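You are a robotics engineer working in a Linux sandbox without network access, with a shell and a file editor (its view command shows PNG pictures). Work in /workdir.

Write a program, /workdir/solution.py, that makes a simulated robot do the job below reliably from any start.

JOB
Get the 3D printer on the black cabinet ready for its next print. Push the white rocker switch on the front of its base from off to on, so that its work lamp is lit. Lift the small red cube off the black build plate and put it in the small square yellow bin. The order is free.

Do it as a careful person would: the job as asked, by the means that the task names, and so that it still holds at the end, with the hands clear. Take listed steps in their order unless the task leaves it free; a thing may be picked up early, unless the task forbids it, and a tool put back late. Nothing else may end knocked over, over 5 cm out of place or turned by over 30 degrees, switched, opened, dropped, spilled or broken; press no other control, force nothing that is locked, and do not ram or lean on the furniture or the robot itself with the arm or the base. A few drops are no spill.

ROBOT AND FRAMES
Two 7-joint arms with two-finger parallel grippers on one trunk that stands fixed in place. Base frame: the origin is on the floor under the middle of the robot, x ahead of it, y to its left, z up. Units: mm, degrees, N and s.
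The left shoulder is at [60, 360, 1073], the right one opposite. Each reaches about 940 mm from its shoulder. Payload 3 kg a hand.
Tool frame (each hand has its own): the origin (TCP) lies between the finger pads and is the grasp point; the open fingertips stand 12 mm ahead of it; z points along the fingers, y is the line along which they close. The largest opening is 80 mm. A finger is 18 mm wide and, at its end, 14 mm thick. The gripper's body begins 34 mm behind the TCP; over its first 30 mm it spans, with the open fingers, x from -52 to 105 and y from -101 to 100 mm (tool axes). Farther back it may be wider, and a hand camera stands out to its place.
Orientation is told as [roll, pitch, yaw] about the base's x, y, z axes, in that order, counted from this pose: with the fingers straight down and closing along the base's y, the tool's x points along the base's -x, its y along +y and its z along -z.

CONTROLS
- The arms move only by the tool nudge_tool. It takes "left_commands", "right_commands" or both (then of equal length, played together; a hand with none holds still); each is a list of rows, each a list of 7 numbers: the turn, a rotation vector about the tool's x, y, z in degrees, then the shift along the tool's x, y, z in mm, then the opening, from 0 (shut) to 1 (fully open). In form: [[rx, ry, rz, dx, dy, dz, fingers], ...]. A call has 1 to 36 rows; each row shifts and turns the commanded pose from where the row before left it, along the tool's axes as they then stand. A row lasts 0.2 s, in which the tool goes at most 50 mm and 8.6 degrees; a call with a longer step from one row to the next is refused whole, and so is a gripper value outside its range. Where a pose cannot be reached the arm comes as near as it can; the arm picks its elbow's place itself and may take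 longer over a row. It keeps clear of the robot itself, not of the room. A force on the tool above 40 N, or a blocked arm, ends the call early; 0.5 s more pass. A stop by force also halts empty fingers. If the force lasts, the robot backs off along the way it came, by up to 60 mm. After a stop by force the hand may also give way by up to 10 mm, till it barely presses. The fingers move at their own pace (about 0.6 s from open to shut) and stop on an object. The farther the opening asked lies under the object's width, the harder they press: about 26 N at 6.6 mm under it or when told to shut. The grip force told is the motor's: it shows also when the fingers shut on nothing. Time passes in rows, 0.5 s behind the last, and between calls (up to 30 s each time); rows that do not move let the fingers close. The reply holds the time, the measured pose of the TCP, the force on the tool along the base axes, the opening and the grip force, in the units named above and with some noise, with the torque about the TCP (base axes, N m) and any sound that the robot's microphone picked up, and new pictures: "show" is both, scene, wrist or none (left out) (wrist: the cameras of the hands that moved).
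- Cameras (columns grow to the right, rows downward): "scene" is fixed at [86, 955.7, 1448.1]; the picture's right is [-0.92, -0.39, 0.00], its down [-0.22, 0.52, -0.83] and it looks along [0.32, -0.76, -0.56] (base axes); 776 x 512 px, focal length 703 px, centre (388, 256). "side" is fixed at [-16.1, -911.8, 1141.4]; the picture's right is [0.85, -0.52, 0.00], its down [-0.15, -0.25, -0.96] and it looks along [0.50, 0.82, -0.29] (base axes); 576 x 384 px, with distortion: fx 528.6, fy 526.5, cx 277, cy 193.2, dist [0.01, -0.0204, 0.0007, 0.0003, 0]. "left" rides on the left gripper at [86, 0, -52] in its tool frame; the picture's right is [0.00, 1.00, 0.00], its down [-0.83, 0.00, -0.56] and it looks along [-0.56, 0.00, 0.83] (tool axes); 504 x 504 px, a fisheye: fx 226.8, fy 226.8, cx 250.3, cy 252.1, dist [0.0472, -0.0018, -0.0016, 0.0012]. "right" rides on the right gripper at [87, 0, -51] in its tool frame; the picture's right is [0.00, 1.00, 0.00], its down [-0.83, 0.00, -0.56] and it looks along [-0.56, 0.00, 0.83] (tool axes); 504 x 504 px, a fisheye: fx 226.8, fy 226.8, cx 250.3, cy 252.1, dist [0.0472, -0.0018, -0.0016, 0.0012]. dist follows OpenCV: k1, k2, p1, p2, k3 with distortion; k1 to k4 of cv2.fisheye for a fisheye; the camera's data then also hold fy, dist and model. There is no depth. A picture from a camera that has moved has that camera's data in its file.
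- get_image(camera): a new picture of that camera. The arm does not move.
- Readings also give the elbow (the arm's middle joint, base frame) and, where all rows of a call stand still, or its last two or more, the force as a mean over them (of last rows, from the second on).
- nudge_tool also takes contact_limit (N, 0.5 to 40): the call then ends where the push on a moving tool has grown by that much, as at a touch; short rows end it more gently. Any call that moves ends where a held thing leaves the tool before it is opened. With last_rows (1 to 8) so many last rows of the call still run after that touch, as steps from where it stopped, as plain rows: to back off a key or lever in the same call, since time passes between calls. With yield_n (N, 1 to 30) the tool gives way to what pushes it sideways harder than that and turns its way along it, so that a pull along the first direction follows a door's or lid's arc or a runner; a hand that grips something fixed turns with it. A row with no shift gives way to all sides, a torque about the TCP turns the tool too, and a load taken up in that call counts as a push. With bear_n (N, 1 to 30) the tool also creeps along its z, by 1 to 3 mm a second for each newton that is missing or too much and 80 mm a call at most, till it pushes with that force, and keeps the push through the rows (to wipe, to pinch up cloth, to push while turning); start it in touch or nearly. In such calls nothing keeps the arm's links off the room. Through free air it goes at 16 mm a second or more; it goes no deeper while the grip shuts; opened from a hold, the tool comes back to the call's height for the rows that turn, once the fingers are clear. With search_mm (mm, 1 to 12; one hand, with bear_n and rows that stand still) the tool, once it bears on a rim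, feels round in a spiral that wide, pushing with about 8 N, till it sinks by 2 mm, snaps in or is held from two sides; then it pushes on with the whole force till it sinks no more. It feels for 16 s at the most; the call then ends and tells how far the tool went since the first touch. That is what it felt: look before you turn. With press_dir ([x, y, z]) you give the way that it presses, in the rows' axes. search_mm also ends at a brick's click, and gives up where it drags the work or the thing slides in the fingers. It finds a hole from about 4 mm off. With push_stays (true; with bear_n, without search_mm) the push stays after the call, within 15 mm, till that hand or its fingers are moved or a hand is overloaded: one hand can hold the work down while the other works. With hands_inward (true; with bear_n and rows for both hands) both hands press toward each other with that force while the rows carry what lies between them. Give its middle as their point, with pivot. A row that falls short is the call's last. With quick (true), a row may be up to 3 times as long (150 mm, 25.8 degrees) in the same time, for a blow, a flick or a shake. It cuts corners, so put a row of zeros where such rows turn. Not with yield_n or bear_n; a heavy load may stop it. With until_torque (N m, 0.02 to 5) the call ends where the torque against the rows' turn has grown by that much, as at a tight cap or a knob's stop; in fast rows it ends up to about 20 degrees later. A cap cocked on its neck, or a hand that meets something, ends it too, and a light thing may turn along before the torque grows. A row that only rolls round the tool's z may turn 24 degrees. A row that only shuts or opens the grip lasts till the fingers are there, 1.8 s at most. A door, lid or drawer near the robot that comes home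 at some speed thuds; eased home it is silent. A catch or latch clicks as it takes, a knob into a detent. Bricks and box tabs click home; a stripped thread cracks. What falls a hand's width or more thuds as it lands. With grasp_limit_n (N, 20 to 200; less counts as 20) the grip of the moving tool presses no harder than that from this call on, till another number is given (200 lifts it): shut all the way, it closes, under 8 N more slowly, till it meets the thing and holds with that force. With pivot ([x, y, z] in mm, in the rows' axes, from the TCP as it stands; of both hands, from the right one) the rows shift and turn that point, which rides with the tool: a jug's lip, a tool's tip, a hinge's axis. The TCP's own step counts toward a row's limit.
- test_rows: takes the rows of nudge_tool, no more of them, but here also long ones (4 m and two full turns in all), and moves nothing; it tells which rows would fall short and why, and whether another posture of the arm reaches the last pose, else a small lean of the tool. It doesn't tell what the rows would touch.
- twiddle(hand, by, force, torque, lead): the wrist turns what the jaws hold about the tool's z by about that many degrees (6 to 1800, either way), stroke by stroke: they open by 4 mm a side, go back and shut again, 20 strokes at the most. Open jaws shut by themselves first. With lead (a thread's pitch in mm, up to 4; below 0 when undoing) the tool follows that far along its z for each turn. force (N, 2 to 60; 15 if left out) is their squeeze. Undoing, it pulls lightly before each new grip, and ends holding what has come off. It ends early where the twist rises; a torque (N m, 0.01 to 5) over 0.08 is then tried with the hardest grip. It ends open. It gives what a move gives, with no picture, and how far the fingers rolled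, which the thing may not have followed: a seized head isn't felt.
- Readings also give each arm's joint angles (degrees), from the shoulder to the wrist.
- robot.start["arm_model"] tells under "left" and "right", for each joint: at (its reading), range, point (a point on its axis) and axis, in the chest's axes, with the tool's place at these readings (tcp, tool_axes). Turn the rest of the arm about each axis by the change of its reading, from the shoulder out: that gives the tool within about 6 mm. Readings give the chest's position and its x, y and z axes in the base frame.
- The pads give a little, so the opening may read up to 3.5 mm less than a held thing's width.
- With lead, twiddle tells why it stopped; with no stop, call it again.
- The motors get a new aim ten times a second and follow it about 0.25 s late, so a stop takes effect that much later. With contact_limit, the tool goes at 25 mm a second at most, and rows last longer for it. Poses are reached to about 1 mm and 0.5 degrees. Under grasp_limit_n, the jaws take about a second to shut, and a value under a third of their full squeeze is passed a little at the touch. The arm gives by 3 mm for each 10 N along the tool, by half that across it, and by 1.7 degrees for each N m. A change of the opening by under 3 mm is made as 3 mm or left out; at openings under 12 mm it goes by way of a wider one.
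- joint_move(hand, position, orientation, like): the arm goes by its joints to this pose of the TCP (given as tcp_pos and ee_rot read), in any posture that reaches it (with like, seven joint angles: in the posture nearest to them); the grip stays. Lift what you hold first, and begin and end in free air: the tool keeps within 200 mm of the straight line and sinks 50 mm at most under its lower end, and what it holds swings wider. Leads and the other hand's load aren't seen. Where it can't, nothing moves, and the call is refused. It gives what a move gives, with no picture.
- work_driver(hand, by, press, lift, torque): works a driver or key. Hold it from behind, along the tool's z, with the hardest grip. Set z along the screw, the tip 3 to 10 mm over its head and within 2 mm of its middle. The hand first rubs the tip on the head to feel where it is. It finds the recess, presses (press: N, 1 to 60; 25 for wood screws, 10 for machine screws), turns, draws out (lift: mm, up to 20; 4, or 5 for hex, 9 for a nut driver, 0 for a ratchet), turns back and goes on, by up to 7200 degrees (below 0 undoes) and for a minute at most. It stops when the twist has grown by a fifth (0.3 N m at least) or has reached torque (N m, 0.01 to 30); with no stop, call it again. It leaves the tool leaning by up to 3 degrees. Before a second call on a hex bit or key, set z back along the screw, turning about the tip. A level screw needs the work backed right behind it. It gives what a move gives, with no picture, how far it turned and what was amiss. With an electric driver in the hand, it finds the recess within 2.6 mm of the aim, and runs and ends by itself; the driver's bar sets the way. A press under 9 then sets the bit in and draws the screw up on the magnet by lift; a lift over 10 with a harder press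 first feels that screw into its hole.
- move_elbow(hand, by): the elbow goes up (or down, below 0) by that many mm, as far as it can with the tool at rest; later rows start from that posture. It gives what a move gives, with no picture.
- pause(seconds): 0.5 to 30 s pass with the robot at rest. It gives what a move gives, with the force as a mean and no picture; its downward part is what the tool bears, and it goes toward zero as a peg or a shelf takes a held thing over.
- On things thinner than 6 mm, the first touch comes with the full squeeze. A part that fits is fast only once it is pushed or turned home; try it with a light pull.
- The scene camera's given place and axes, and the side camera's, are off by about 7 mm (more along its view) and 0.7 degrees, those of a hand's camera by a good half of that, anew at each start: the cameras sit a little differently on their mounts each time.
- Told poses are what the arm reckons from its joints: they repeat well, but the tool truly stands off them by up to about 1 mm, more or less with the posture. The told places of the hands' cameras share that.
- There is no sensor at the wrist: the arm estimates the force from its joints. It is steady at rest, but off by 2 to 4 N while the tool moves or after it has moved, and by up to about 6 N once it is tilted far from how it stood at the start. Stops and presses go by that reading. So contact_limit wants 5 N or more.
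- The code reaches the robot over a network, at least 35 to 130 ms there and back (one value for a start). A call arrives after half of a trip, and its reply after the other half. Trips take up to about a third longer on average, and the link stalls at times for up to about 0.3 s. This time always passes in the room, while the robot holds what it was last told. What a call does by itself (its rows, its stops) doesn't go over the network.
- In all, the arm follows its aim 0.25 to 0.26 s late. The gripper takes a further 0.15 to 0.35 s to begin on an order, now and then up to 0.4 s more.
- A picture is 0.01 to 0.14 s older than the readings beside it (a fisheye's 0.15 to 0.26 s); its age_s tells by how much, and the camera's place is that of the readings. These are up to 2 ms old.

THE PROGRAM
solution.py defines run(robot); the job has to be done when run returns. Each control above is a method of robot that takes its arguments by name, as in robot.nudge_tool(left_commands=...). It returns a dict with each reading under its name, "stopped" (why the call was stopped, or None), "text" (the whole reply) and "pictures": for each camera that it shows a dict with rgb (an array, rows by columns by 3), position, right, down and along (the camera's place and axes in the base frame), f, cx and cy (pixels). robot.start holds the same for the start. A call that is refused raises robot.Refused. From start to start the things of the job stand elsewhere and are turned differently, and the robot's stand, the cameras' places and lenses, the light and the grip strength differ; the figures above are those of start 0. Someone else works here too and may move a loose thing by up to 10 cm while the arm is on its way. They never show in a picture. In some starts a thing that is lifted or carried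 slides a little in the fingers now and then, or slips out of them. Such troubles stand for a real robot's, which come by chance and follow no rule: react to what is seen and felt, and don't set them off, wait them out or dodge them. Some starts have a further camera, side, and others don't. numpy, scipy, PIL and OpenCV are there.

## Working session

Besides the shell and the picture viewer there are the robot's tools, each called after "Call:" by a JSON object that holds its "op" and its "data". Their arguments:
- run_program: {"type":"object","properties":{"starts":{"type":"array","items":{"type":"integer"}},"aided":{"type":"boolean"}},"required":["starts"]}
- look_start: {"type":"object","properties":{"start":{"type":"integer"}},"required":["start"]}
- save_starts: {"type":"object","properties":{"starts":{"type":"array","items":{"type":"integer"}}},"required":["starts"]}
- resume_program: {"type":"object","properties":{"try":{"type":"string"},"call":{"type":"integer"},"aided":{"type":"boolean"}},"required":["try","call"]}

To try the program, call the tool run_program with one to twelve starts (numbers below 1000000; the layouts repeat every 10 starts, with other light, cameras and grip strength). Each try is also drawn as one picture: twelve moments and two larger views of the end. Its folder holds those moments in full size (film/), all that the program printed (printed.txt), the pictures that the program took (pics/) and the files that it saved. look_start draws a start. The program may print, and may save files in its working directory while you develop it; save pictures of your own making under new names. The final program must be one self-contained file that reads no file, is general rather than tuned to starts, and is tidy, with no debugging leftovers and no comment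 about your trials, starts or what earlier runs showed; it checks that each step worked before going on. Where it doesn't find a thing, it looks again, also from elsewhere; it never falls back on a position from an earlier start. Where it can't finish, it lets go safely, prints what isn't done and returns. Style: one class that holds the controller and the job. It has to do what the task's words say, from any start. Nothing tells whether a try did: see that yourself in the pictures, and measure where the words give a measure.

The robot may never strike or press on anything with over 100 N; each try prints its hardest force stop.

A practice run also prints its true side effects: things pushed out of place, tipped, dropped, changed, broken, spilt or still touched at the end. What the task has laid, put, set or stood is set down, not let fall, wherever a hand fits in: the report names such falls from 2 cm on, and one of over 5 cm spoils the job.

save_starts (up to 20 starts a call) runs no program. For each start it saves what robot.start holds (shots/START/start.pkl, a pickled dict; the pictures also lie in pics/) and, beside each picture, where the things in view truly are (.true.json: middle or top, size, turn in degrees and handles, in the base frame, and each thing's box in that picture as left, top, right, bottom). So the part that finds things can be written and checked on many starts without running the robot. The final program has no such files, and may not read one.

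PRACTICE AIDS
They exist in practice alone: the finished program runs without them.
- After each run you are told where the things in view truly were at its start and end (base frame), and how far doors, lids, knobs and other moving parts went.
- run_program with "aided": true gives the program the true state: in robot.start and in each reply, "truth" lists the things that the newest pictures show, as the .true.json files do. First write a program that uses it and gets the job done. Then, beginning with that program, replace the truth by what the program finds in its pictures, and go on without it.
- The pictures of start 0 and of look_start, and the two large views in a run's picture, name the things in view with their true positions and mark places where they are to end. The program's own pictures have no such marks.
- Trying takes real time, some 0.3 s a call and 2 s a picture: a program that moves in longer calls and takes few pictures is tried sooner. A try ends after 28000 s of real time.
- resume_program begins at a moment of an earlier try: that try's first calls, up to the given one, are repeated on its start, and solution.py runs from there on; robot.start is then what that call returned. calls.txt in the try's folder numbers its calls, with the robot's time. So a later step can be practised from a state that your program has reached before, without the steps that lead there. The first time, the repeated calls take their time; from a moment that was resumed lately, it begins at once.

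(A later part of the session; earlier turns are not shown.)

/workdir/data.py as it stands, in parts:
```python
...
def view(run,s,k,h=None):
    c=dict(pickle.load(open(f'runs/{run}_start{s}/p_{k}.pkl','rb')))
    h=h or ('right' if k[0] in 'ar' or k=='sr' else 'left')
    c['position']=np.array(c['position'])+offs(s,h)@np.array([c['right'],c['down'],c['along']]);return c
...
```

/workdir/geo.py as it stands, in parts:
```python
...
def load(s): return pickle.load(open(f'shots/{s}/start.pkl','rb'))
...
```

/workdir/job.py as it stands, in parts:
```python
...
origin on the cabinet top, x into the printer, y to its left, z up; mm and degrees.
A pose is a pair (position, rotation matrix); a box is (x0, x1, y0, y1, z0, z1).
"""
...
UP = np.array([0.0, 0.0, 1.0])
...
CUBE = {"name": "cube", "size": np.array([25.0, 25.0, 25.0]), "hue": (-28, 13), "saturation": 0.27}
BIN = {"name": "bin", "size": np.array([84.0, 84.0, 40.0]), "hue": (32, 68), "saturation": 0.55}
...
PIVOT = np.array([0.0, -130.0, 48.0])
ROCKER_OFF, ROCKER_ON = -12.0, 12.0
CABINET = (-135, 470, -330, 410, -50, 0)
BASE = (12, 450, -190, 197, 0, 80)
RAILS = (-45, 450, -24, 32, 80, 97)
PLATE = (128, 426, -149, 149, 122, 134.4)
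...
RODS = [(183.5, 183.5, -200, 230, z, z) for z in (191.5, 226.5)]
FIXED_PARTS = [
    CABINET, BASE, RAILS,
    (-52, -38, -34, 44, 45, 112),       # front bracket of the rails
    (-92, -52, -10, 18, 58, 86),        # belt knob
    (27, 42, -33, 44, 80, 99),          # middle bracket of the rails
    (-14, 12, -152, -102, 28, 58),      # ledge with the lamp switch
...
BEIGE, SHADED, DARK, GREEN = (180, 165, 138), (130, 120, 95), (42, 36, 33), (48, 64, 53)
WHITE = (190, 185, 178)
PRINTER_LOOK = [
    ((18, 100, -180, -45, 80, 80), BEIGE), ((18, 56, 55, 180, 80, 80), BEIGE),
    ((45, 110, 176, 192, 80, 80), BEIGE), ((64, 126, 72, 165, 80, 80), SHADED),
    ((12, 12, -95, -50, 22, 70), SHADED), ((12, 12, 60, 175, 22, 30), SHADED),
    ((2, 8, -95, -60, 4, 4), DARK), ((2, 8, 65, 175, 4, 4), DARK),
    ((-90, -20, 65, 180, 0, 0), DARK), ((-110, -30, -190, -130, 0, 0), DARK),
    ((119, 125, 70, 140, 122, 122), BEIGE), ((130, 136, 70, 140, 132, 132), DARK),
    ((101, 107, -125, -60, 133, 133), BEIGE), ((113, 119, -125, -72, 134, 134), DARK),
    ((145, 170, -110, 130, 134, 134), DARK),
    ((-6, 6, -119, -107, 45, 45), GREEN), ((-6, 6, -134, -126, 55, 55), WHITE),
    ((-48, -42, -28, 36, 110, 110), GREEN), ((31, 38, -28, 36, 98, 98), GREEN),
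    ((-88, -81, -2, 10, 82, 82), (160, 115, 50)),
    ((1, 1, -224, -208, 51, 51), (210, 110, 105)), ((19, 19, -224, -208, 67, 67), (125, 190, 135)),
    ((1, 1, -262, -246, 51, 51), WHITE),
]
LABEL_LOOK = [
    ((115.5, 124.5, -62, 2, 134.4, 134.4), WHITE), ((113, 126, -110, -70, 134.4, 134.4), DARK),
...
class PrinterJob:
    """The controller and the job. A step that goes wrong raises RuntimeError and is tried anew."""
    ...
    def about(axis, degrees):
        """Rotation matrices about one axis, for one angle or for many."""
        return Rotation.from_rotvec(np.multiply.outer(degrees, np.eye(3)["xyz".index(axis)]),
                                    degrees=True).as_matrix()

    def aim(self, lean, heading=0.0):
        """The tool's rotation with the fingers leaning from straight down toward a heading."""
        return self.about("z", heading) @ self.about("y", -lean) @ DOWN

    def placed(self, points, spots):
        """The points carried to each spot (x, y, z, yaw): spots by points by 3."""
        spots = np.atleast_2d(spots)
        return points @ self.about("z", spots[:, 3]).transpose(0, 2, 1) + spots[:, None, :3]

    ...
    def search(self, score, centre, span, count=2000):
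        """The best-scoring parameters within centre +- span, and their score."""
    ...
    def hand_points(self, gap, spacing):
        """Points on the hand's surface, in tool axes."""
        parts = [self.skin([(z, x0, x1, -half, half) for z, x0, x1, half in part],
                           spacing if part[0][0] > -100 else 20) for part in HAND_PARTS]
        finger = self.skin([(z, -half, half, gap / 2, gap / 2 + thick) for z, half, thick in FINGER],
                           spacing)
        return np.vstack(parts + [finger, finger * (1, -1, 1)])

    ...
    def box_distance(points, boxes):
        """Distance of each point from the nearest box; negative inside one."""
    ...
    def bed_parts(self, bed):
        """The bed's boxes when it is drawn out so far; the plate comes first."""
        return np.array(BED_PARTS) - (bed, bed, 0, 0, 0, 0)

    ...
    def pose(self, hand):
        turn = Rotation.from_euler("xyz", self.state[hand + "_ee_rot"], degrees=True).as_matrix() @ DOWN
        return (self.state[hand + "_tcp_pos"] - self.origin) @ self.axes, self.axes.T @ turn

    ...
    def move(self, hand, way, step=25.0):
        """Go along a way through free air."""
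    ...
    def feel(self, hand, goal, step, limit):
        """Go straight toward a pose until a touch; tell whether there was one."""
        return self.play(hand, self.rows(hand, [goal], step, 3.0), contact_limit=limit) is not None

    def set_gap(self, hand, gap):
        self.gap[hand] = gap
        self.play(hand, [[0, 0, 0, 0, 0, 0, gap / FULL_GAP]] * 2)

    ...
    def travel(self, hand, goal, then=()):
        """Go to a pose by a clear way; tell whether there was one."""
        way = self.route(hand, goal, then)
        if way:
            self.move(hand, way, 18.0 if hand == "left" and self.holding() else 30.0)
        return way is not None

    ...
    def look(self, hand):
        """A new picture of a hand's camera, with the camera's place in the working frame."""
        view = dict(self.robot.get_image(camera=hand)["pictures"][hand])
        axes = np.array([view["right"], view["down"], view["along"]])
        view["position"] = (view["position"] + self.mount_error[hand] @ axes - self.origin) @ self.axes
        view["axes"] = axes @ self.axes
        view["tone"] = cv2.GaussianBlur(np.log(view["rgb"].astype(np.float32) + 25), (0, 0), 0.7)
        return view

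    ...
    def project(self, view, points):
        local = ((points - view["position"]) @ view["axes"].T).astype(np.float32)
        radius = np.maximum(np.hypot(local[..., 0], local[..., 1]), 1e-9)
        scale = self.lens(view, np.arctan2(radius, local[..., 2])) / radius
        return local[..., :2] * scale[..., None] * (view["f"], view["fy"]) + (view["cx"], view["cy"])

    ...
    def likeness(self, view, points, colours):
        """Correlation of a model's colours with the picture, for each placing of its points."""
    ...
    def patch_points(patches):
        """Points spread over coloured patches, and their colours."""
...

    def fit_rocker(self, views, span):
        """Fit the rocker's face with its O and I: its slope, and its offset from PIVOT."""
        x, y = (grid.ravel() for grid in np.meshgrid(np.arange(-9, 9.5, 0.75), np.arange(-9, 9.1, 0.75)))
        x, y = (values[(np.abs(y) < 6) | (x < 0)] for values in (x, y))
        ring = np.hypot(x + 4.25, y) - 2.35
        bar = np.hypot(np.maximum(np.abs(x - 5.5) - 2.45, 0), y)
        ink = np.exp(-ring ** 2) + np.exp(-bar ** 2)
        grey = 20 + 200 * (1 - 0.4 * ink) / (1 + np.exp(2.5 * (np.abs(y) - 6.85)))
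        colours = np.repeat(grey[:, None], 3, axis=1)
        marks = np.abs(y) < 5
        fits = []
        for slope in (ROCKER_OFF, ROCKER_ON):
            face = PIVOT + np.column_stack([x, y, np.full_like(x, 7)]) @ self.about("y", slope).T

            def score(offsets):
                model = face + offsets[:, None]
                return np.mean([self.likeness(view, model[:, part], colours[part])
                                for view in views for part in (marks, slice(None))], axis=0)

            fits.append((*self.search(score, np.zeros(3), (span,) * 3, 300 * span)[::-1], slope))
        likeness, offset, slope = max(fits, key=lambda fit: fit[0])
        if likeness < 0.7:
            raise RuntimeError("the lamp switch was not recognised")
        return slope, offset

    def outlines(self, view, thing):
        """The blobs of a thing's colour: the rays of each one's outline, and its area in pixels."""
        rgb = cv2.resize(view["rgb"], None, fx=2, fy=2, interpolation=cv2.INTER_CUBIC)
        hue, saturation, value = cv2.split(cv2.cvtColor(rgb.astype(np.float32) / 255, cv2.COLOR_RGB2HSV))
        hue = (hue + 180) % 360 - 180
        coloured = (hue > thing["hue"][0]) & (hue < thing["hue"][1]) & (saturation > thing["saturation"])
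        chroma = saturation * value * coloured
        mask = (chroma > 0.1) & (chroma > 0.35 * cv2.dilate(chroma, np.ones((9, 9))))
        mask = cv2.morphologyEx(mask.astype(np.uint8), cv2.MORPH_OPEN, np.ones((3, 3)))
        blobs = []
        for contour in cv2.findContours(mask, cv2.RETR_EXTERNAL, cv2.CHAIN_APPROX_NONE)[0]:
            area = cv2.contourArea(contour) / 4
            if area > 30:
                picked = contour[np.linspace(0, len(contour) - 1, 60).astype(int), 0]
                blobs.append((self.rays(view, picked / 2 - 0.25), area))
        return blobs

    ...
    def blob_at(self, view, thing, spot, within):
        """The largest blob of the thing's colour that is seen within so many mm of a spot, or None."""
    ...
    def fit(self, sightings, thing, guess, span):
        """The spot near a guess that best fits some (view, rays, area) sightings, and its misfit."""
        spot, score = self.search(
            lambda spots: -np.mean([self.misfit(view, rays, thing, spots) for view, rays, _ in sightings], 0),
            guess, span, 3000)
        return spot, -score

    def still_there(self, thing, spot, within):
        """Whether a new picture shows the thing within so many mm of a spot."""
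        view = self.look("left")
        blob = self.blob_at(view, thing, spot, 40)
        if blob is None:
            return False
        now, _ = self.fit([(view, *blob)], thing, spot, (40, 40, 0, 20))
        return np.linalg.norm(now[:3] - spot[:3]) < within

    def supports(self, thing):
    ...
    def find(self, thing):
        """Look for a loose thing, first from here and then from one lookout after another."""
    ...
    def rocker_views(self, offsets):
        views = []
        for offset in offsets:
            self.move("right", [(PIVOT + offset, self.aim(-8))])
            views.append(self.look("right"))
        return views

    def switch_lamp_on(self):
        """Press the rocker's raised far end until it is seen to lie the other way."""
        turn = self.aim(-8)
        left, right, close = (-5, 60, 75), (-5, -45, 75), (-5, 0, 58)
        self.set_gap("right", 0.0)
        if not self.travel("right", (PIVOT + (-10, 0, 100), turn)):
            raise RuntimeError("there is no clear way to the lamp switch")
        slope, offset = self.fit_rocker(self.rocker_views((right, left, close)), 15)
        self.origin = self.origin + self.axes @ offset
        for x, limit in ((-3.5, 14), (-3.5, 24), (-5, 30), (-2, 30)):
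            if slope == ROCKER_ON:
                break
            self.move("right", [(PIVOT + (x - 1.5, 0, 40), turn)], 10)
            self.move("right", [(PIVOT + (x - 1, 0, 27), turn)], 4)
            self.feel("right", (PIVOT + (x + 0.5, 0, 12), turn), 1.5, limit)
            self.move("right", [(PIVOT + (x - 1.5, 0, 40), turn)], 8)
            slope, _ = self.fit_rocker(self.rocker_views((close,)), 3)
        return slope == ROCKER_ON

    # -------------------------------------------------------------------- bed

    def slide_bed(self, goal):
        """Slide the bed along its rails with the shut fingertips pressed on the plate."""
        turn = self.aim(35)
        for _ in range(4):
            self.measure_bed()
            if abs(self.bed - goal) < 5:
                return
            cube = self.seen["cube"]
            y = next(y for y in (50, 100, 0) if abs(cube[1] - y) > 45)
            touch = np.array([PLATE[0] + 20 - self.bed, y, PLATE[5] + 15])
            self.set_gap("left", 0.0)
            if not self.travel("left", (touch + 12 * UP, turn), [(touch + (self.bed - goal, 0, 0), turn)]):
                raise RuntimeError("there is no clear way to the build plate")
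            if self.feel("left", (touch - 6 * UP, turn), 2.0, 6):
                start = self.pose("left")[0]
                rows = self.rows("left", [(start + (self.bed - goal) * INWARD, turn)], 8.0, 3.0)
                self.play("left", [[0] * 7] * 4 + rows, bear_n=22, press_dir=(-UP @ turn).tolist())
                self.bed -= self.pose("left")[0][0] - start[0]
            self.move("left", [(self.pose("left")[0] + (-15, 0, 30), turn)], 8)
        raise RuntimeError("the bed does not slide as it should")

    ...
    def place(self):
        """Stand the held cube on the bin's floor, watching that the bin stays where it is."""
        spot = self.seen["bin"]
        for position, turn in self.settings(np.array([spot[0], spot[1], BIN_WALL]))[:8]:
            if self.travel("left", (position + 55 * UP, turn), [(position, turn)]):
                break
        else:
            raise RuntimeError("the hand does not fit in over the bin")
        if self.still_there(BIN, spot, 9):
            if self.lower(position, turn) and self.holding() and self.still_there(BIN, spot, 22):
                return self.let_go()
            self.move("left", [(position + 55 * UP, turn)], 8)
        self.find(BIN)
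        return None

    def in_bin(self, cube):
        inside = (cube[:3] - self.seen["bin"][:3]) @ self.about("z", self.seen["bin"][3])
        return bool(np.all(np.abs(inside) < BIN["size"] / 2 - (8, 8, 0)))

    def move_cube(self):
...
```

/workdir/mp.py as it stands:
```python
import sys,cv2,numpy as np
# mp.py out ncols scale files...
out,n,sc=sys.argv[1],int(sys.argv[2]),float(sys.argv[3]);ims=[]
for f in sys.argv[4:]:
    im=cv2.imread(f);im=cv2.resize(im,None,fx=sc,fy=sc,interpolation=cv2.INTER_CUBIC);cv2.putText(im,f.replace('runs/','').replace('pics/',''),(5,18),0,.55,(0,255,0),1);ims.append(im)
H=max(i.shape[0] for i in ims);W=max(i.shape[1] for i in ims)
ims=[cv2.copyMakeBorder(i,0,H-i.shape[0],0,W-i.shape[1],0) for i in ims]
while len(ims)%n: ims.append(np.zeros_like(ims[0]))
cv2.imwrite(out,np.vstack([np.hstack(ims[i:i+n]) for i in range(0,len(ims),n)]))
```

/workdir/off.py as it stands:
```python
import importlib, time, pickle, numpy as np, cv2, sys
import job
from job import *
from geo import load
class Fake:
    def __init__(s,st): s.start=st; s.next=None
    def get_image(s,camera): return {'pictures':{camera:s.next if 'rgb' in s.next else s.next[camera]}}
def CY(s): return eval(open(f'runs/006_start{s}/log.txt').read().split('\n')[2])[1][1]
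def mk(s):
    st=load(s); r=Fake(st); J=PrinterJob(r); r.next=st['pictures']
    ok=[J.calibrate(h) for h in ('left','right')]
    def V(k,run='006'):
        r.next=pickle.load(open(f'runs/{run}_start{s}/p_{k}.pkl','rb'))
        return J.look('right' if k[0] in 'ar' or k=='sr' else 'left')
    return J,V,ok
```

View /workdir/v/a.png

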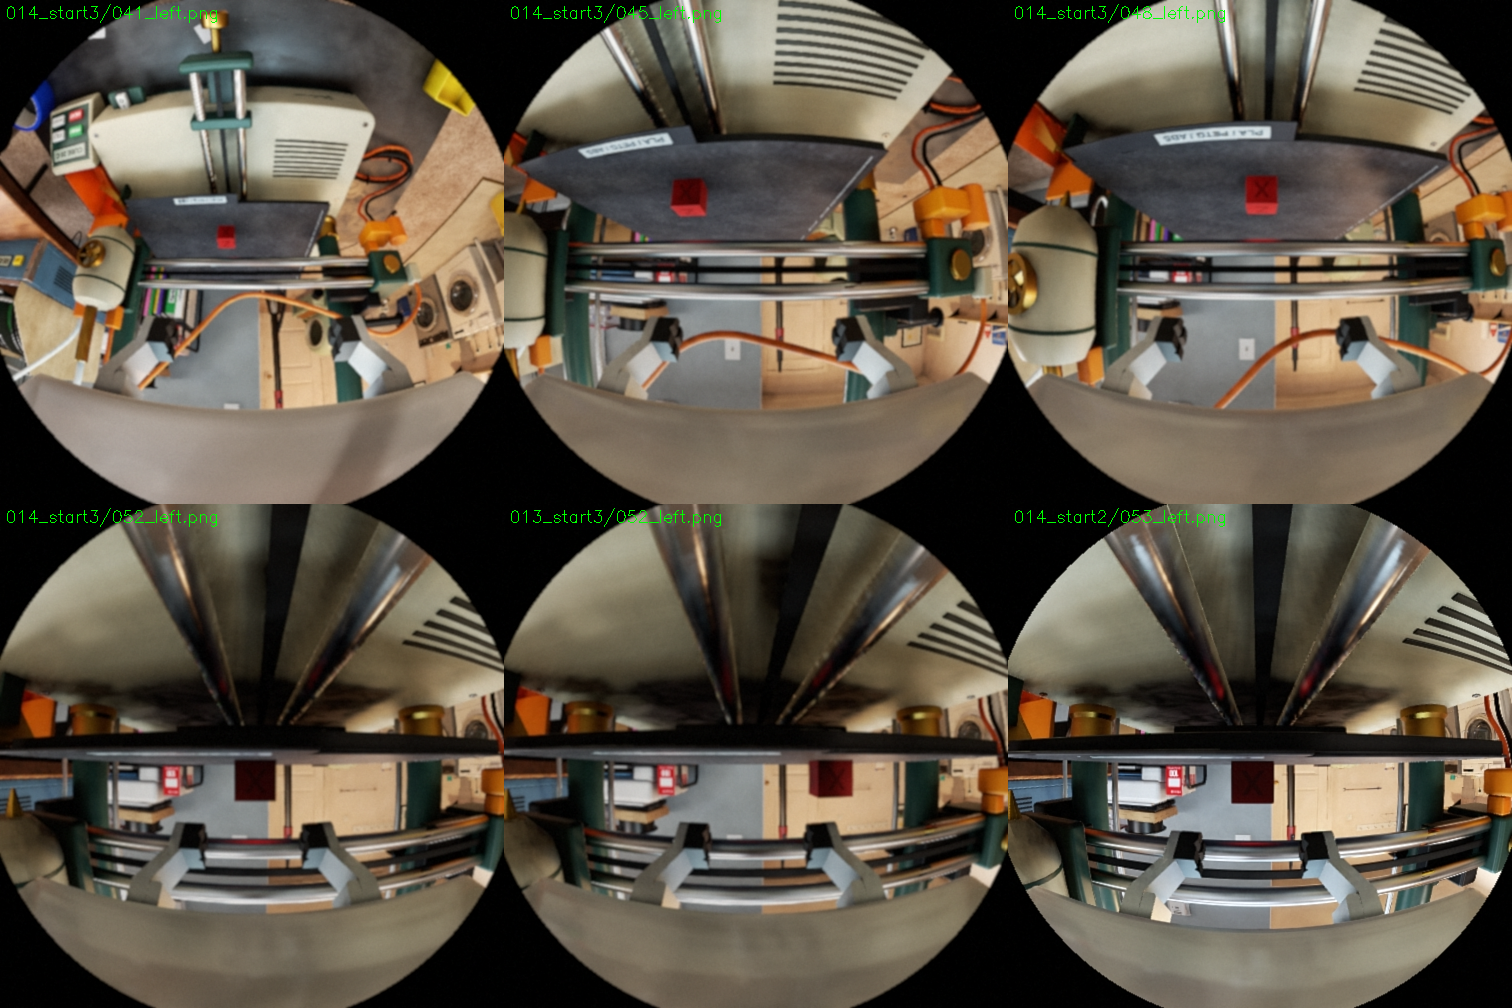

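```bash
cd /workdir && cat > off2.py <<'E'
import json,cv2,numpy as np,re
from job import *
np.set_printoptions(precision=1,suppress=True,linewidth=220)
class Fake:
    def __init__(s): s.start={}; s.next=None
    def get_image(s,camera): return {'pictures':{camera:s.next}}
def pic(path):
    d=json.load(open(path.replace('.png','.json')))
    d={k:(np.array(v) if isinstance(v,list) else v) for k,v in d.items()}
    d['rgb']=cv2.imread(path)[:,:,::-1].copy(); return d
def mk(run,origin=None):
    r=Fake();J=PrinterJob(r);L=open(f'runs/{run}/log.txt').read()
    for h in ('left','right'):
        J.mount_error[h]=np.array(eval(re.findall(rf"calibrate\['{h}'\] -> True (\[.*\])",L)[-1]))
    m=re.findall(r"origin (\[.*\]) yaw (.*)",L)[-1]
    J.origin=np.array(eval(m[0]));J.axes=J.about('z',float(m[1]))
    if origin is not None: J.origin=np.array(origin,float);J.axes=np.eye(3)
    def V(n,h='left'):
        r.next=pic(f'runs/{run}/pics/{n:03d}_{h}.png');return J.look(h)
    return J,V
def masks(J,v,T):
    im=cv2.resize(v['rgb'],None,fx=2,fy=2)[:,:,::-1].copy()
    for rays,a in J.outlines(v,T):
        px=J.project(v,v['position']+100*rays)
        cv2.polylines(im,[np.int32((px+.25)*2)],True,(0,255,0),1)
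    return im
E
python - <<'E'
from off2 import *
o=[]
for run,n,cy in (('014_start3',52,-70),('013_start3',52,-70),('014_start2',53,30)):
    J,V=mk(run,(576,cy,600));v=V(n)
    px=J.project(v,np.array([175,0,147.]));print(px,v['rgb'][int(px[1])-10:int(px[1])+11:5,int(px[0])-8])
    o.append(masks(J,v,CUBE)[420:700,300:760])
cv2.imwrite('v/a.png',np.hstack(o))
E
```

```text
[253.7 277.4] [[28  2  3]
 [35  4  4]
 [37  4  3]
 [39  4  5]
 [36  5  4]]
[251.5 276.8] [[144 149 151]
 [145 150 151]
 [142 147 148]
 [140 146 146]
 [139 145 145]]
[242.6 279. ] [[33  7  6]
 [38  8  7]
 [37  6  5]
 [40  6  6]
 [38  5  4]]
```

View /workdir/v/a.png

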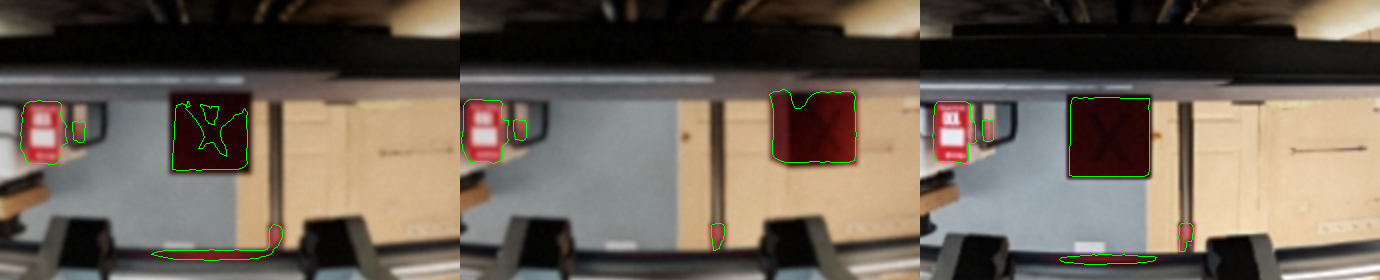

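```bash
cd /workdir && cat t7.py; cat > t14.py <<'E'
from off import *
import pickle
np.set_printoptions(precision=2,suppress=True,linewidth=220)
D=[]
for s in range(2,10):
    J,V,ok=mk(s)
    views=[V('sl'),V('sr')]
    D.append((s,views,np.array([576,CY(s),600,0.])))
pickle.dump(D,open('v/survey.pkl','wb'))
points,colours=J.patch_points(PRINTER_LOOK)
E=[]
for s,views,tr in D:
    def score(spots):
        model=J.placed(points,spots)
        return np.mean([J.likeness(v,model,colours) for v in views],axis=0)
    sp,l=J.search(score,tr,(25,25,25,6));E.append(sp-tr);print(s,sp-tr,round(l,3),score(tr[None]))
print(np.mean(E,0),np.std(E,0))
E
python t14.py
```

```text
from off import *
np.set_printoptions(precision=1,suppress=True,linewidth=200)
for s in range(2,10):
    t=time.time();J,V,ok=mk(s);t1=time.time()
    points,colours=J.patch_points(PRINTER_LOOK);views=[V('sl'),V('sr')]
    def score(spots):
        model=J.placed(points,spots);return np.mean([J.likeness(v,model,colours) for v in views],axis=0)
    rough,l0=J.search(score,(600,0,600,0),(200,300,120,35),20000);spot,l=J.search(score,rough,(25,25,25,6));t2=time.time()
    tr=np.array([576,CY(s),600,0])
    # best score far from truth
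    _,lw=J.search(lambda q:score(q)*(np.abs(q-tr)/[25,25,40,12]).max(1).__gt__(1),(600,0,600,0),(200,300,120,35),20000)
    J.origin=spot[:3];J.axes=J.about('z',spot[3]);t2=time.time()
    sl0,o0=J.fit_rocker([V('a0')],20);J.origin=J.origin+J.axes@(o0*(1,1,.5))
    sl,o=J.fit_rocker([V('a0'),V('a1')],10);J.origin=J.origin+J.axes@o;t3=time.time()
    print(s,len(points),rough-tr,spot-tr,round(l,2),round(lw,2),'|',sl0,o0,sl,J.origin+J.axes@PIVOT-tr[:3]-PIVOT,np.array([t1-t,t2-t1,t3-t2]))
2 [ 0.45  0.   -0.95 -1.03] 0.82 [0.81]
3 [ 2.8   2.32 -0.7  -0.74] 0.795 [0.76]
4 [-0.08  1.44 -5.9  -0.4 ] 0.798 [0.76]
5 [ 2.2  -3.37 -0.48 -0.64] 0.816 [0.8]
6 [ 2.92 -2.28  0.58 -0.84] 0.791 [0.76]
7 [-1.49 -0.98 -1.33 -0.49] 0.803 [0.79]
8 [-1.37 -0.2  -4.73 -0.79] 0.814 [0.78]
9 [ 0.18  1.21 -2.32 -0.29] 0.818 [0.81]
[ 0.7  -0.23 -1.98 -0.65] [1.64 1.8  2.09 0.23]
```

```bash
cd /workdir && cat > t15.py <<'E'
from off import *
import pickle,itertools
np.set_printoptions(precision=2,suppress=True,linewidth=220)
D=pickle.load(open('v/survey.pkl','rb'));J,V,ok=mk(2)
P=[(np.array(b,float),c) for b,c in PRINTER_LOOK]
def ev(P):
    pts,col=J.patch_points(P)
    return np.mean([J.likeness(v,(pts+tr[:3])[None],col)[0] for s,views,tr in D for v in views])
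print(ev(P))
for it in range(2):
  for i in range(len(P)):
    b0=np.array(PRINTER_LOOK[i][0],float);best=None
    for dx,dy in itertools.product(range(-4,5),range(-4,5,2)):
        Q=list(P);Q[i]=(b0+(dx,dx,dy,dy,0,0),P[i][1]);e=ev(Q)-0.00005*(abs(dx)+abs(dy))
        if best is None or e>best[0]: best=(e,Q,dx,dy)
    P=best[1]
    if it==1: print(i,PRINTER_LOOK[i][0],best[2:],round(best[0],4))
points,colours=J.patch_points(P)
E=[]
for s,views,tr in D:
    def score(spots):
        model=J.placed(points,spots)
        return np.mean([J.likeness(v,model,colours) for v in views],axis=0)
    sp,l=J.search(score,tr,(25,25,25,6));E.append(sp-tr);print(s,sp-tr,round(l,3),score(tr[None]))
print(np.mean(E,0),np.std(E,0))
print([(tuple(int(x) for x in b),c) for b,c in P])
E
python t15.py
```

```text
0.7840690804040673
0 (18, 100, -180, -45, 80, 80) (-4, 2) 0.8359
1 (18, 56, 55, 180, 80, 80) (-1, 4) 0.8359
2 (45, 110, 176, 192, 80, 80) (0, -2) 0.8361
3 (64, 126, 72, 165, 80, 80) (3, -4) 0.8358
4 (12, 12, -95, -50, 22, 70) (3, 0) 0.836
5 (12, 12, 60, 175, 22, 30) (4, 2) 0.8359
6 (2, 8, -95, -60, 4, 4) (4, 0) 0.836
7 (2, 8, 65, 175, 4, 4) (-4, 4) 0.8358
8 (-90, -20, 65, 180, 0, 0) (4, 0) 0.836
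9 (-110, -30, -190, -130, 0, 0) (-4, -4) 0.8358
10 (119, 125, 70, 140, 122, 122) (-4, 4) 0.8358
11 (130, 136, 70, 140, 132, 132) (1, 0) 0.8361
12 (101, 107, -125, -60, 133, 133) (-3, 4) 0.8358
13 (113, 119, -125, -72, 134, 134) (4, 0) 0.836
14 (145, 170, -110, 130, 134, 134) (-4, 0) 0.836
15 (-6, 6, -119, -107, 45, 45) (0, 0) 0.8362
16 (-6, 6, -134, -126, 55, 55) (0, -2) 0.8361
17 (-48, -42, -28, 36, 110, 110) (-4, -4) 0.8358
18 (31, 38, -28, 36, 98, 98) (-4, 2) 0.8359
19 (-88, -81, -2, 10, 82, 82) (1, -2) 0.836
20 (1, 1, -224, -208, 51, 51) (-1, 0) 0.8361
21 (19, 19, -224, -208, 67, 67) (-1, 0) 0.8361
22 (1, 1, -262, -246, 51, 51) (1, 0) 0.8361
2 [-1.15  0.54 -0.93 -0.42] 0.851 [0.85]
3 [ 0.17  3.23  0.75 -0.34] 0.839 [0.83]
4 [ 0.28  1.86 -4.8   0.59] 0.838 [0.81]
5 [ 0.47 -1.21 -0.98 -0.18] 0.856 [0.85]
6 [-0.22 -0.11  2.38 -0.53] 0.837 [0.83]
7 [-2.78  0.14 -1.07  0.2 ] 0.839 [0.83]
8 [-0.23 -0.77 -3.46  0.16] 0.846 [0.83]
9 [-1.8   1.97 -1.25  0.27] 0.857 [0.85]
[-0.66  0.71 -1.17 -0.03] [1.08 1.42 2.09 0.37]
[((14, 96, -178, -43, 80, 80), (180, 165, 138)), ((17, 55, 59, 184, 80, 80), (180, 165, 138)), ((45, 110, 174, 190, 80, 80), (180, 165, 138)), ((67, 129, 68, 161, 80, 80), (130, 120, 95)), ((15, 15, -95, -50, 22, 70), (130, 120, 95)), ((16, 16, 62, 177, 22, 30), (130, 120, 95)), ((6, 12, -95, -60, 4, 4), (42, 36, 33)), ((-2, 4, 69, 179, 4, 4), (42, 36, 33)), ((-86, -16, 65, 180, 0, 0), (42, 36, 33)), ((-114, -34, -194, -134, 0, 0), (42, 36, 33)), ((115, 121, 74, 144, 122, 122), (180, 165, 138)), ((131, 137, 70, 140, 132, 132), (42, 36, 33)), ((98, 104, -121, -56, 133, 133), (180, 165, 138)), ((117, 123, -125, -72, 134, 134), (42, 36, 33)), ((141, 166, -110, 130, 134, 134), (42, 36, 33)), ((-6, 6, -119, -107, 45, 45), (48, 64, 53)), ((-6, 6, -136, -128, 55, 55),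 (190, 185, 178)), ((-52, -46, -32, 32, 110, 110), (48, 64, 53)), ((27, 34, -26, 38, 98, 98), (48, 64, 53)), ((-87, -80, -4, 8, 82, 82), (160, 115, 50)), ((0, 0, -224, -208, 51, 51), (210, 110, 105)), ((18, 18, -224, -208, 67, 67), (125, 190, 135)), ((2, 2, -262, -246, 51, 51), (190, 185, 178))]
```

```bash
cd /workdir && python - <<'E'
s=open('job.py').read()
a=s.index('PRINTER_LOOK = [');b=s.index('LABEL_LOOK')
s=s[:a]+'''PRINTER_LOOK = [
    ((14, 96, -178, -43, 80, 80), BEIGE), ((17, 55, 59, 184, 80, 80), BEIGE),
    ((45, 110, 174, 190, 80, 80), BEIGE), ((67, 129, 68, 161, 80, 80), SHADED),
    ((15, 15, -95, -50, 22, 70), SHADED), ((16, 16, 62, 177, 22, 30), SHADED),
    ((6, 12, -95, -60, 4, 4), DARK), ((-2, 4, 69, 179, 4, 4), DARK),
    ((-86, -16, 65, 180, 0, 0), DARK), ((-114, -34, -194, -134, 0, 0), DARK),
    ((115, 121, 74, 144, 122, 122), BEIGE), ((131, 137, 70, 140, 132, 132), DARK),
    ((98, 104, -121, -56, 133, 133), BEIGE), ((117, 123, -125, -72, 134, 134), DARK),
    ((141, 166, -110, 130, 134, 134), DARK),
    ((-6, 6, -119, -107, 45, 45), GREEN), ((-6, 6, -136, -128, 55, 55), WHITE),
    ((-52, -46, -32, 32, 110, 110), GREEN), ((27, 34, -26, 38, 98, 98), GREEN),
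    ((-87, -80, -4, 8, 82, 82), (160, 115, 50)),
    ((0, 0, -224, -208, 51, 51), (210, 110, 105)), ((18, 18, -224, -208, 67, 67), (125, 190, 135)),
    ((2, 2, -262, -246, 51, 51), WHITE),
]
'''+s[b:]
open('job.py','w').write(s)
E
cat > t16.py <<'E'
from off2 import *
J,V=mk('014_start3')
pts=J.hand_points(0,5)
def why(p,R,th=14):
    P=p+pts@R.T
    for b in list(FIXED_PARTS)+list(J.bed_parts(J.bed)):
        d=J.box_distance(P,b); i=d.argmin()
        if d[i]<th: print('   ',tuple(b),round(d[i],1),pts[i].round(0).tolist(),P[i].round(0).tolist())
    for b in RODS:
        d=J.box_distance(P,b)-6; i=d.argmin()
        if d[i]<th: print('   ',b[4],round(d[i],1),pts[i].round(0).tolist(),P[i].round(0).tolist())
for lean in (35,40,45):
  for x in (148,142):
    for z in (161.4,149.4):
        print(lean,x,z);why(np.array([x,50,z]),J.aim(lean))
E
python t16.py
```

```text
35 148 161.4
    (147, 168, -135, 285, 249, 400) -1.7 [-52.0, -21.0, -73.0] [149.0, 29.0, 251.0]
    (np.float64(128.0), np.float64(426.0), np.float64(-149.0), np.float64(149.0), np.float64(122.0), np.float64(134.4)) 12.0 [9.0, 0.0, 12.0] [148.0, 50.0, 146.0]
    226.5 12.8 [-52.0, -21.0, -45.0] [165.0, 29.0, 228.0]
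35 148 149.4
    (147, 168, -135, 285, 249, 400) 4.3 [-52.0, -21.0, -82.0] [143.0, 29.0, 247.0]
    (np.float64(128.0), np.float64(426.0), np.float64(-149.0), np.float64(149.0), np.float64(122.0), np.float64(134.4)) 0.0 [9.0, 0.0, 12.0] [148.0, 50.0, 134.0]
35 142 161.4
    (147, 168, -135, 285, 249, 400) 2.4 [-52.0, -21.0, -68.0] [145.0, 29.0, 247.0]
    (np.float64(128.0), np.float64(426.0), np.float64(-149.0), np.float64(149.0), np.float64(122.0), np.float64(134.4)) 12.0 [9.0, 0.0, 12.0] [142.0, 50.0, 146.0]
35 142 149.4
    (147, 168, -135, 285, 249, 400) 9.3 [-52.0, -21.0, -78.0] [140.0, 29.0, 243.0]
    (np.float64(128.0), np.float64(426.0), np.float64(-149.0), np.float64(149.0), np.float64(122.0), np.float64(134.4)) 0.0 [9.0, 0.0, 12.0] [142.0, 50.0, 134.0]
40 148 161.4
    (147, 168, -135, 285, 249, 400) 3.6 [-52.0, -21.0, -68.0] [144.0, 29.0, 247.0]
    (np.float64(128.0), np.float64(426.0), np.float64(-149.0), np.float64(149.0), np.float64(122.0), np.float64(134.4)) 12.0 [9.0, 0.0, 12.0] [149.0, 50.0, 146.0]
40 148 149.4
    (147, 168, -135, 285, 249, 400) 11.3 [-52.0, -21.0, -78.0] [138.0, 29.0, 242.0]
    (np.float64(128.0), np.float64(426.0), np.float64(-149.0), np.float64(149.0), np.float64(122.0), np.float64(134.4)) 0.0 [9.0, 0.0, 12.0] [149.0, 50.0, 134.0]
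40 142 161.4
    (147, 168, -135, 285, 249, 400) 8.1 [-52.0, -21.0, -64.0] [141.0, 29.0, 244.0]
    (np.float64(128.0), np.float64(426.0), np.float64(-149.0), np.float64(149.0), np.float64(122.0), np.float64(134.4)) 12.0 [9.0, 0.0, 12.0] [143.0, 50.0, 146.0]
40 142 149.4
    (np.float64(128.0), np.float64(426.0), np.float64(-149.0), np.float64(149.0), np.float64(122.0), np.float64(134.4)) 0.0 [9.0, 0.0, 12.0] [143.0, 50.0, 134.0]
45 148 161.4
    (147, 168, -135, 285, 249, 400) 9.3 [-52.0, -21.0, -64.0] [140.0, 29.0, 243.0]
    (np.float64(128.0), np.float64(426.0), np.float64(-149.0), np.float64(149.0), np.float64(122.0), np.float64(134.4)) 12.2 [9.0, 0.0, 12.0] [150.0, 50.0, 147.0]
45 148 149.4
    (-45, 450, -24, 32, 80, 97) 12.2 [90.0, -22.0, -33.0] [61.0, 28.0, 109.0]
    (27, 42, -33, 44, 80, 99) 14.0 [100.0, -22.0, -48.0] [43.0, 28.0, 113.0]
    (np.float64(128.0), np.float64(426.0), np.float64(-149.0), np.float64(149.0), np.float64(122.0), np.float64(134.4)) 0.2 [9.0, 0.0, 12.0] [150.0, 50.0, 135.0]
45 142 161.4
    (147, 168, -135, 285, 249, 400) 13.5 [-52.0, -21.0, -59.0] [137.0, 29.0, 240.0]
    (np.float64(128.0), np.float64(426.0), np.float64(-149.0), np.float64(149.0), np.float64(122.0), np.float64(134.4)) 12.2 [9.0, 0.0, 12.0] [144.0, 50.0, 147.0]
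45 142 149.4
    (-45, 450, -24, 32, 80, 97) 12.2 [90.0, -22.0, -33.0] [55.0, 28.0, 109.0]
    (27, 42, -33, 44, 80, 99) 12.6 [96.0, -22.0, -42.0] [44.0, 28.0, 111.0]
    (np.float64(128.0), np.float64(426.0), np.float64(-149.0), np.float64(149.0), np.float64(122.0), np.float64(134.4)) 0.2 [9.0, 0.0, 12.0] [144.0, 50.0, 135.0]
```

```bash
cd /workdir && python mp.py v/a.png 3 1.0 runs/013_start3/pics/0{17,25}_right.png runs/014_start2/pics/017_right.png  runs/014_start2/pics/025_right.png runs/014_start2/pics/0{12,15}_right.png; cat > t17.py <<'E'
from off2 import *
import job,inspect
src=inspect.getsource(PrinterJob.fit_rocker).replace("        likeness, offset, slope = max","        print('   ',[(round(float(f[0]),3),f[1].round(1),f[2]) for f in fits])\n        likeness, offset, slope = max")
import textwrap;exec(textwrap.dedent(src));PrinterJob.fit_rocker=fit_rocker
for run,cy in (('013_start3',-70),('014_start3',-70),('014_start2',30)):
    J,V=mk(run)
    print(run);J.fit_rocker([V(n,'right') for n in (12,15,17)],15);J.fit_rocker([V(17,'right')],3);J.fit_rocker([V(25,'right')],3)
E
python t17.py
```

```text
013_start3
    [(0.907, array([0.1, 0.1, 0. ]), -12.0), (0.732, array([-3.1,  0. , -1.1]), 12.0)]
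    [(0.941, array([-0.8,  0.2,  0.9]), -12.0), (0.862, array([-3. ,  0.2, -1.2]), 12.0)]
    [(0.732, array([ 3. , -0.3,  1.7]), -12.0), (0.849, array([ 0.9, -0.3, -0.7]), 12.0)]
014_start3
    [(0.905, array([ 0.,  0., -0.]), -12.0), (0.729, array([-3. , -0. , -1.4]), 12.0)]
    [(0.93, array([-1.4, -0. ,  2.3]), -12.0), (0.858, array([-3. , -0.1, -0.7]), 12.0)]
    [(0.702, array([3. , 0.3, 3. ]), -12.0), (0.826, array([0.3, 0.3, 1.1]), 12.0)]
014_start2
    [(0.873, array([ 0. , -0. ,  0.1]), -12.0), (0.734, array([-3.3, -0.1, -0.9]), 12.0)]
    [(0.92, array([ 0.5, -0.2, -0.1]), -12.0), (0.852, array([-3. , -0.2, -0.6]), 12.0)]
    [(0.599, array([2.7, 0.2, 2.9]), -12.0), (0.763, array([ 2.6,  0.4, -3. ]), 12.0)]
```

View /workdir/v/a.png

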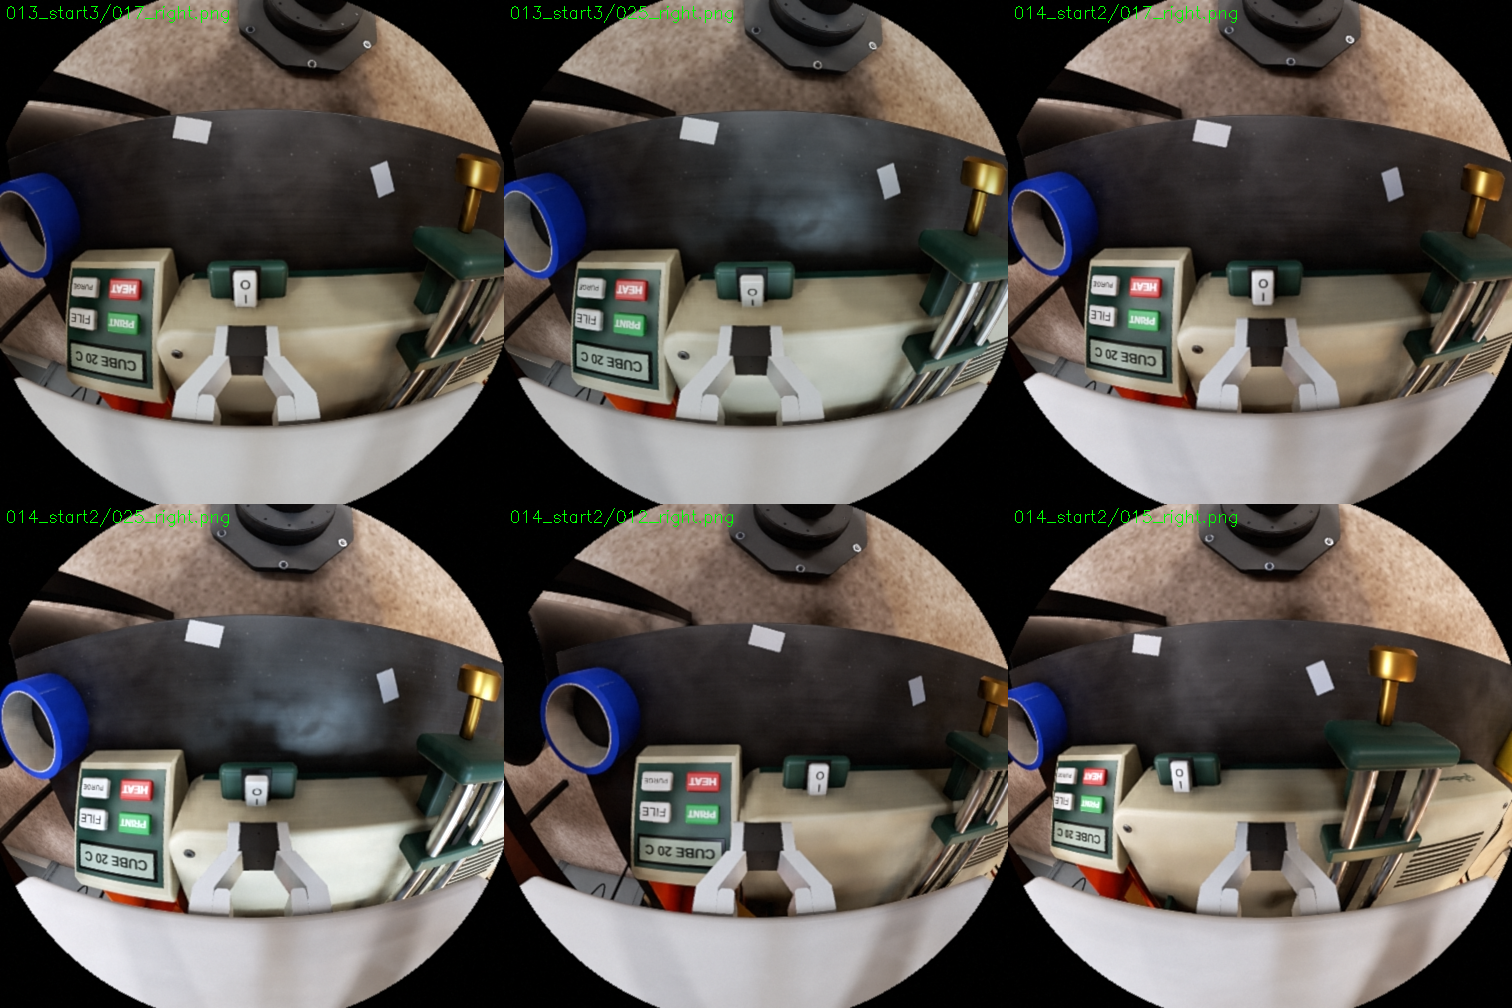

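```bash
cd /workdir && python - <<'E'
s=open('job.py').read()
def rep(a,b):
    global s
    assert s.count(a)==1,(s.count(a),a)
    s=s.replace(a,b)
rep('''        mask = (chroma > 0.1) & (chroma > 0.35 * cv2.dilate(chroma, np.ones((9, 9))))
''','''        mask = chroma > np.maximum(np.where(saturation > 0.65, 0.05, 0.1),
                                   0.35 * cv2.dilate(chroma, np.ones((9, 9))))
''')
rep('''        """Whether a new picture shows the thing within so many mm of a spot."""''',
'''        """Whether a new picture shows the thing within so many mm of a spot; depth counts less."""''')
rep('''        now, _ = self.fit([(view, *blob)], thing, spot, (40, 40, 0, 20))
        return np.linalg.norm(now[:3] - spot[:3]) < within
''','''        shift = self.fit([(view, *blob)], thing, spot, (40, 40, 3, 20))[0][:3] - spot[:3]
        sight = spot[:3] - view["position"]
        return np.linalg.norm(shift - 0.7 * sight * (shift @ sight) / (sight @ sight)) < within
''')
rep('''    def fit_rocker(self, views, span):''','''    def fit_rocker(self, views, span, least):''')
rep('''        if likeness < 0.7:
            raise RuntimeError("the lamp switch was not recognised")''','''        if likeness < least:
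            raise RuntimeError("the lamp switch was not recognised")''')
rep("self.rocker_views((right, left, close)), 15)","self.rocker_views((right, left, close)), 15, 0.65)")
rep('''            self.feel("right", (PIVOT + (x + 0.5, 0, 12), turn), 1.5, limit)
            self.move("right", [(PIVOT + (x - 1.5, 0, 40), turn)], 8)
            slope, _ = self.fit_rocker(self.rocker_views((close,)), 3)
''','''            self.feel("right", (PIVOT + (x + 0.5, 0, 12), turn), 1.5, limit)
            height_error = self.pose("right")[0][2] - PIVOT[2] - ROCKER_REST
            self.move("right", [(PIVOT + (x - 1.5, 0, 40), turn)], 8)
            slope, _ = self.fit_rocker(self.rocker_views((close,)), 3, 0.5)
            if slope == ROCKER_ON and abs(height_error) < 7:
                self.origin = self.origin + height_error * UP
''')
rep('''ROCKER_OFF, ROCKER_ON = -12.0, 12.0
''','''ROCKER_OFF, ROCKER_ON = -12.0, 12.0
ROCKER_REST = 20.0  # the TCP's height over the pivot when the fingertips rest on the pressed rocker
''')
rep('''        turn = self.aim(35)
        for _ in range(4):''','''        turn = self.aim(38)
        for _ in range(4):''')
rep('''            cube = self.seen["cube"]
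            y = next(y for y in (50, 100, 0) if abs(cube[1] - y) > 45)
            touch = np.array([PLATE[0] + 20 - self.bed, y, PLATE[5] + 15])
            self.set_gap("left", 0.0)
            if not self.travel("left", (touch + 12 * UP, turn), [(touch + (self.bed - goal, 0, 0), turn)]):
                raise RuntimeError("there is no clear way to the build plate")
            if self.feel("left", (touch - 6 * UP, turn), 2.0, 6):
''','''            cube_y = self.seen["cube"][1]
            touch = np.array([PLATE[0] + 16 - self.bed, 0 if abs(cube_y) > 42 else cube_y + 42, PLATE[5] + 15])
            self.set_gap("left", 0.0)
            if not self.travel("left", (touch - 16 * turn[:, 2], turn),
                               [(touch + (self.bed - goal, 0, 0), turn)]):
                raise RuntimeError("there is no clear way to the build plate")
            if self.feel("left", (touch + 9 * turn[:, 2], turn), 2.0, 6):
''')
rep('''            self.move("left", [(self.pose("left")[0] + (-15, 0, 30), turn)], 8)''','''            self.move("left", [(self.pose("left")[0] - 35 * turn[:, 2], turn)], 8)''')
rep('''            self.find(BIN)
            cube = self.find(CUBE)
            if self.in_bin(cube):
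                return True
''','''            if "bin" not in self.seen:
                self.find(BIN)
            cube = self.find(CUBE)
            if cube[2] < BASE[5] and self.inside(cube, self.find(BIN)):
                return True
''')
rep('''    def in_bin(self, cube):
        inside = (cube[:3] - self.seen["bin"][:3]) @ self.about("z", self.seen["bin"][3])
        return bool(np.all(np.abs(inside) < BIN["size"] / 2 - (8, 8, 0)))
''','''    def inside(self, cube, bin_spot):
        offset = (cube[:3] - bin_spot[:3]) @ self.about("z", bin_spot[3])
        return bool(np.all(np.abs(offset) < BIN["size"] / 2 - (8, 8, 0)))
''')
open('job.py','w').write(s)
E
python - <<'E'
from off2 import *
for run,n,cy in (('014_start3',52,-70),('013_start3',52,-70),('014_start2',53,30)):
    J,V=mk(run,(576,cy,600));v=V(n);sp=np.array([187,0,147,0.])
    print(J.fit([(v,*J.blob_at(v,CUBE,sp,40))],CUBE,sp,(40,40,3,20)),J.still_there(CUBE,sp,9))
E
cat job.py tail.py > solution.py; cat >> solution.py <<'E'
GRASPS = GRASPS[:3]
E
```

```text
(array([206.2,  -0.4, 147.3,  -4.6]), np.float64(0.22233472350442796)) True
(array([147. ,  15.4, 150. , -20. ]), np.float64(3.7866390217157746)) False
(array([198.9,   1.3, 147.2,   3.5]), np.float64(0.10621932795466228)) True
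```

Call:
{"op": "run_program", "data": {"starts": [3], "aided": true}}

```text
start 3: the program ran to its end; ended at 189 s after 163 calls; force stops 2, the hardest at 40 N; side effects: none; picture: runs/015_start3/film.png
truly, at the start (base frame, mm): three-d printer light switch middle [575.0, -200.0, 651.0], turned to -12.0 degrees (shut -12.0, open 12.0); test cube middle [763.0, -70.0, 747.0], turned -90.0 degrees; printed bin middle [520.0, 284.0, 620.0], turned -6.0 degrees; print head cable middle [727.0, -25.0, 905.0]; printer gantry middle [787.0, 8.0, 814.0], slid to -0.0 (shut -16.0, open 240.0); filament feed tube middle [744.0, -352.0, 1018.0]; print head middle [716.0, -220.0, 831.0], slid to -0.0 (shut -14.0, open 280.0); three-d printer power switch middle [650.0, 136.0, 646.0], turned to 12.0 degrees (shut -12.0, open 12.0); black camera lead middle [734.0, 219.0, 642.0]; orange camera lead middle [733.0, 217.0, 634.0]; build plate middle [844.0, -70.0, 733.0], turned -90.0 degrees; three-d printer belt knob middle [491.0, -66.0, 672.0], turned to 135.0 degrees (shut 0.0, open 270.0); three-d printer print button middle [596.0, -286.0, 665.0], slid to -0.0 (shut 0.0, open 3.0); tied coil of cable middle [729.0, 222.0, 607.0], turned -86.0 degrees; print bed middle [857.0, -69.0, 725.0], slid to 0.0 (shut 0.0, open 270.0); filament dryer dry button middle [721.0, -447.0, 812.0], slid to -0.0 (shut 0.0, open 3.0)
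truly, at the end (base frame, mm): three-d printer light switch middle [577.0, -200.0, 651.0], turned to 12.0 degrees (shut -12.0, open 12.0); test cube middle [513.0, 293.0, 616.0], turned -141.0 degrees; printed bin middle [520.0, 284.0, 620.0], turned -6.0 degrees; filament feed tube middle [744.0, -352.0, 1018.0]; soldering mat middle [455.0, -608.0, 763.0], turned -89.0 degrees; print head middle [716.0, -220.0, 831.0], slid to -0.0 (shut -14.0, open 280.0); magnetic hook middle [327.0, -480.0, 651.0], turned -90.0 degrees; three-d printer file button middle [596.0, -324.0, 665.0], slid to -0.0 (shut 0.0, open 3.0); filament dryer dry button middle [721.0, -447.0, 812.0], slid to -0.0 (shut 0.0, open 3.0); three-d printer print button middle [596.0, -286.0, 665.0], slid to -0.0 (shut 0.0, open 3.0); three-d printer purge button middle [578.0, -324.0, 649.0], slid to -0.0 (shut 0.0, open 3.0); three-d printer heat button middle [578.0, -286.0, 649.0], slid to -0.0 (shut 0.0, open 3.0); magnetic hook middle [363.0, -436.0, 621.0], turned -180.0 degrees; masking tape roll middle [533.0, -400.0, 620.0], turned 60.0 degrees; tape scrap middle [476.0, -237.0, 600.0], turned -15.0 degrees; three-d printer belt knob middle [491.0, -66.0, 672.0], turned to 135.0 degrees (shut 0.0, open 270.0)
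truly, parts that move: three-d printer light switch turns from -12 (shut) to 12 (open) degrees: -12 at the start, -12 to 12 on the way, 12 at the end; printer gantry slides from -16 (shut) to 240 (open) mm: -0 at the start, -0 to -0 on the way, -0 at the end; print head slides from -14 (shut) to 280 (open) mm: -0 at the start, -0 to -0 on the way, -0 at the end; three-d printer power switch turns from -12 (shut) to 12 (open) degrees: 12 at the start, 12 to 12 on the way, 12 at the end; three-d printer belt knob turns from 0 (shut) to 270 (open) degrees: 135 at the start, 135 to 135 on the way, 135 at the end; three-d printer print button slides from 0 (shut) to 3 (open) mm: -0 at the start, -0 to -0 on the way, -0 at the end; print bed slides from 0 (shut) to 270 (open) mm: 0 at the start, 0 to 85.7 on the way, 0.1 at the end; filament dryer dry button slides from 0 (shut) to 3 (open) mm: -0 at the start, -0 to -0 on the way, -0 at the end
move_cube: the left hand was stopped in row 7 (left hand): the held thing left the tool; the commanded pose is now the measured one
move_cube: the left hand was stopped in row 6 (left hand): the held thing left the tool; the commanded pose is now the measured one
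Done.
```

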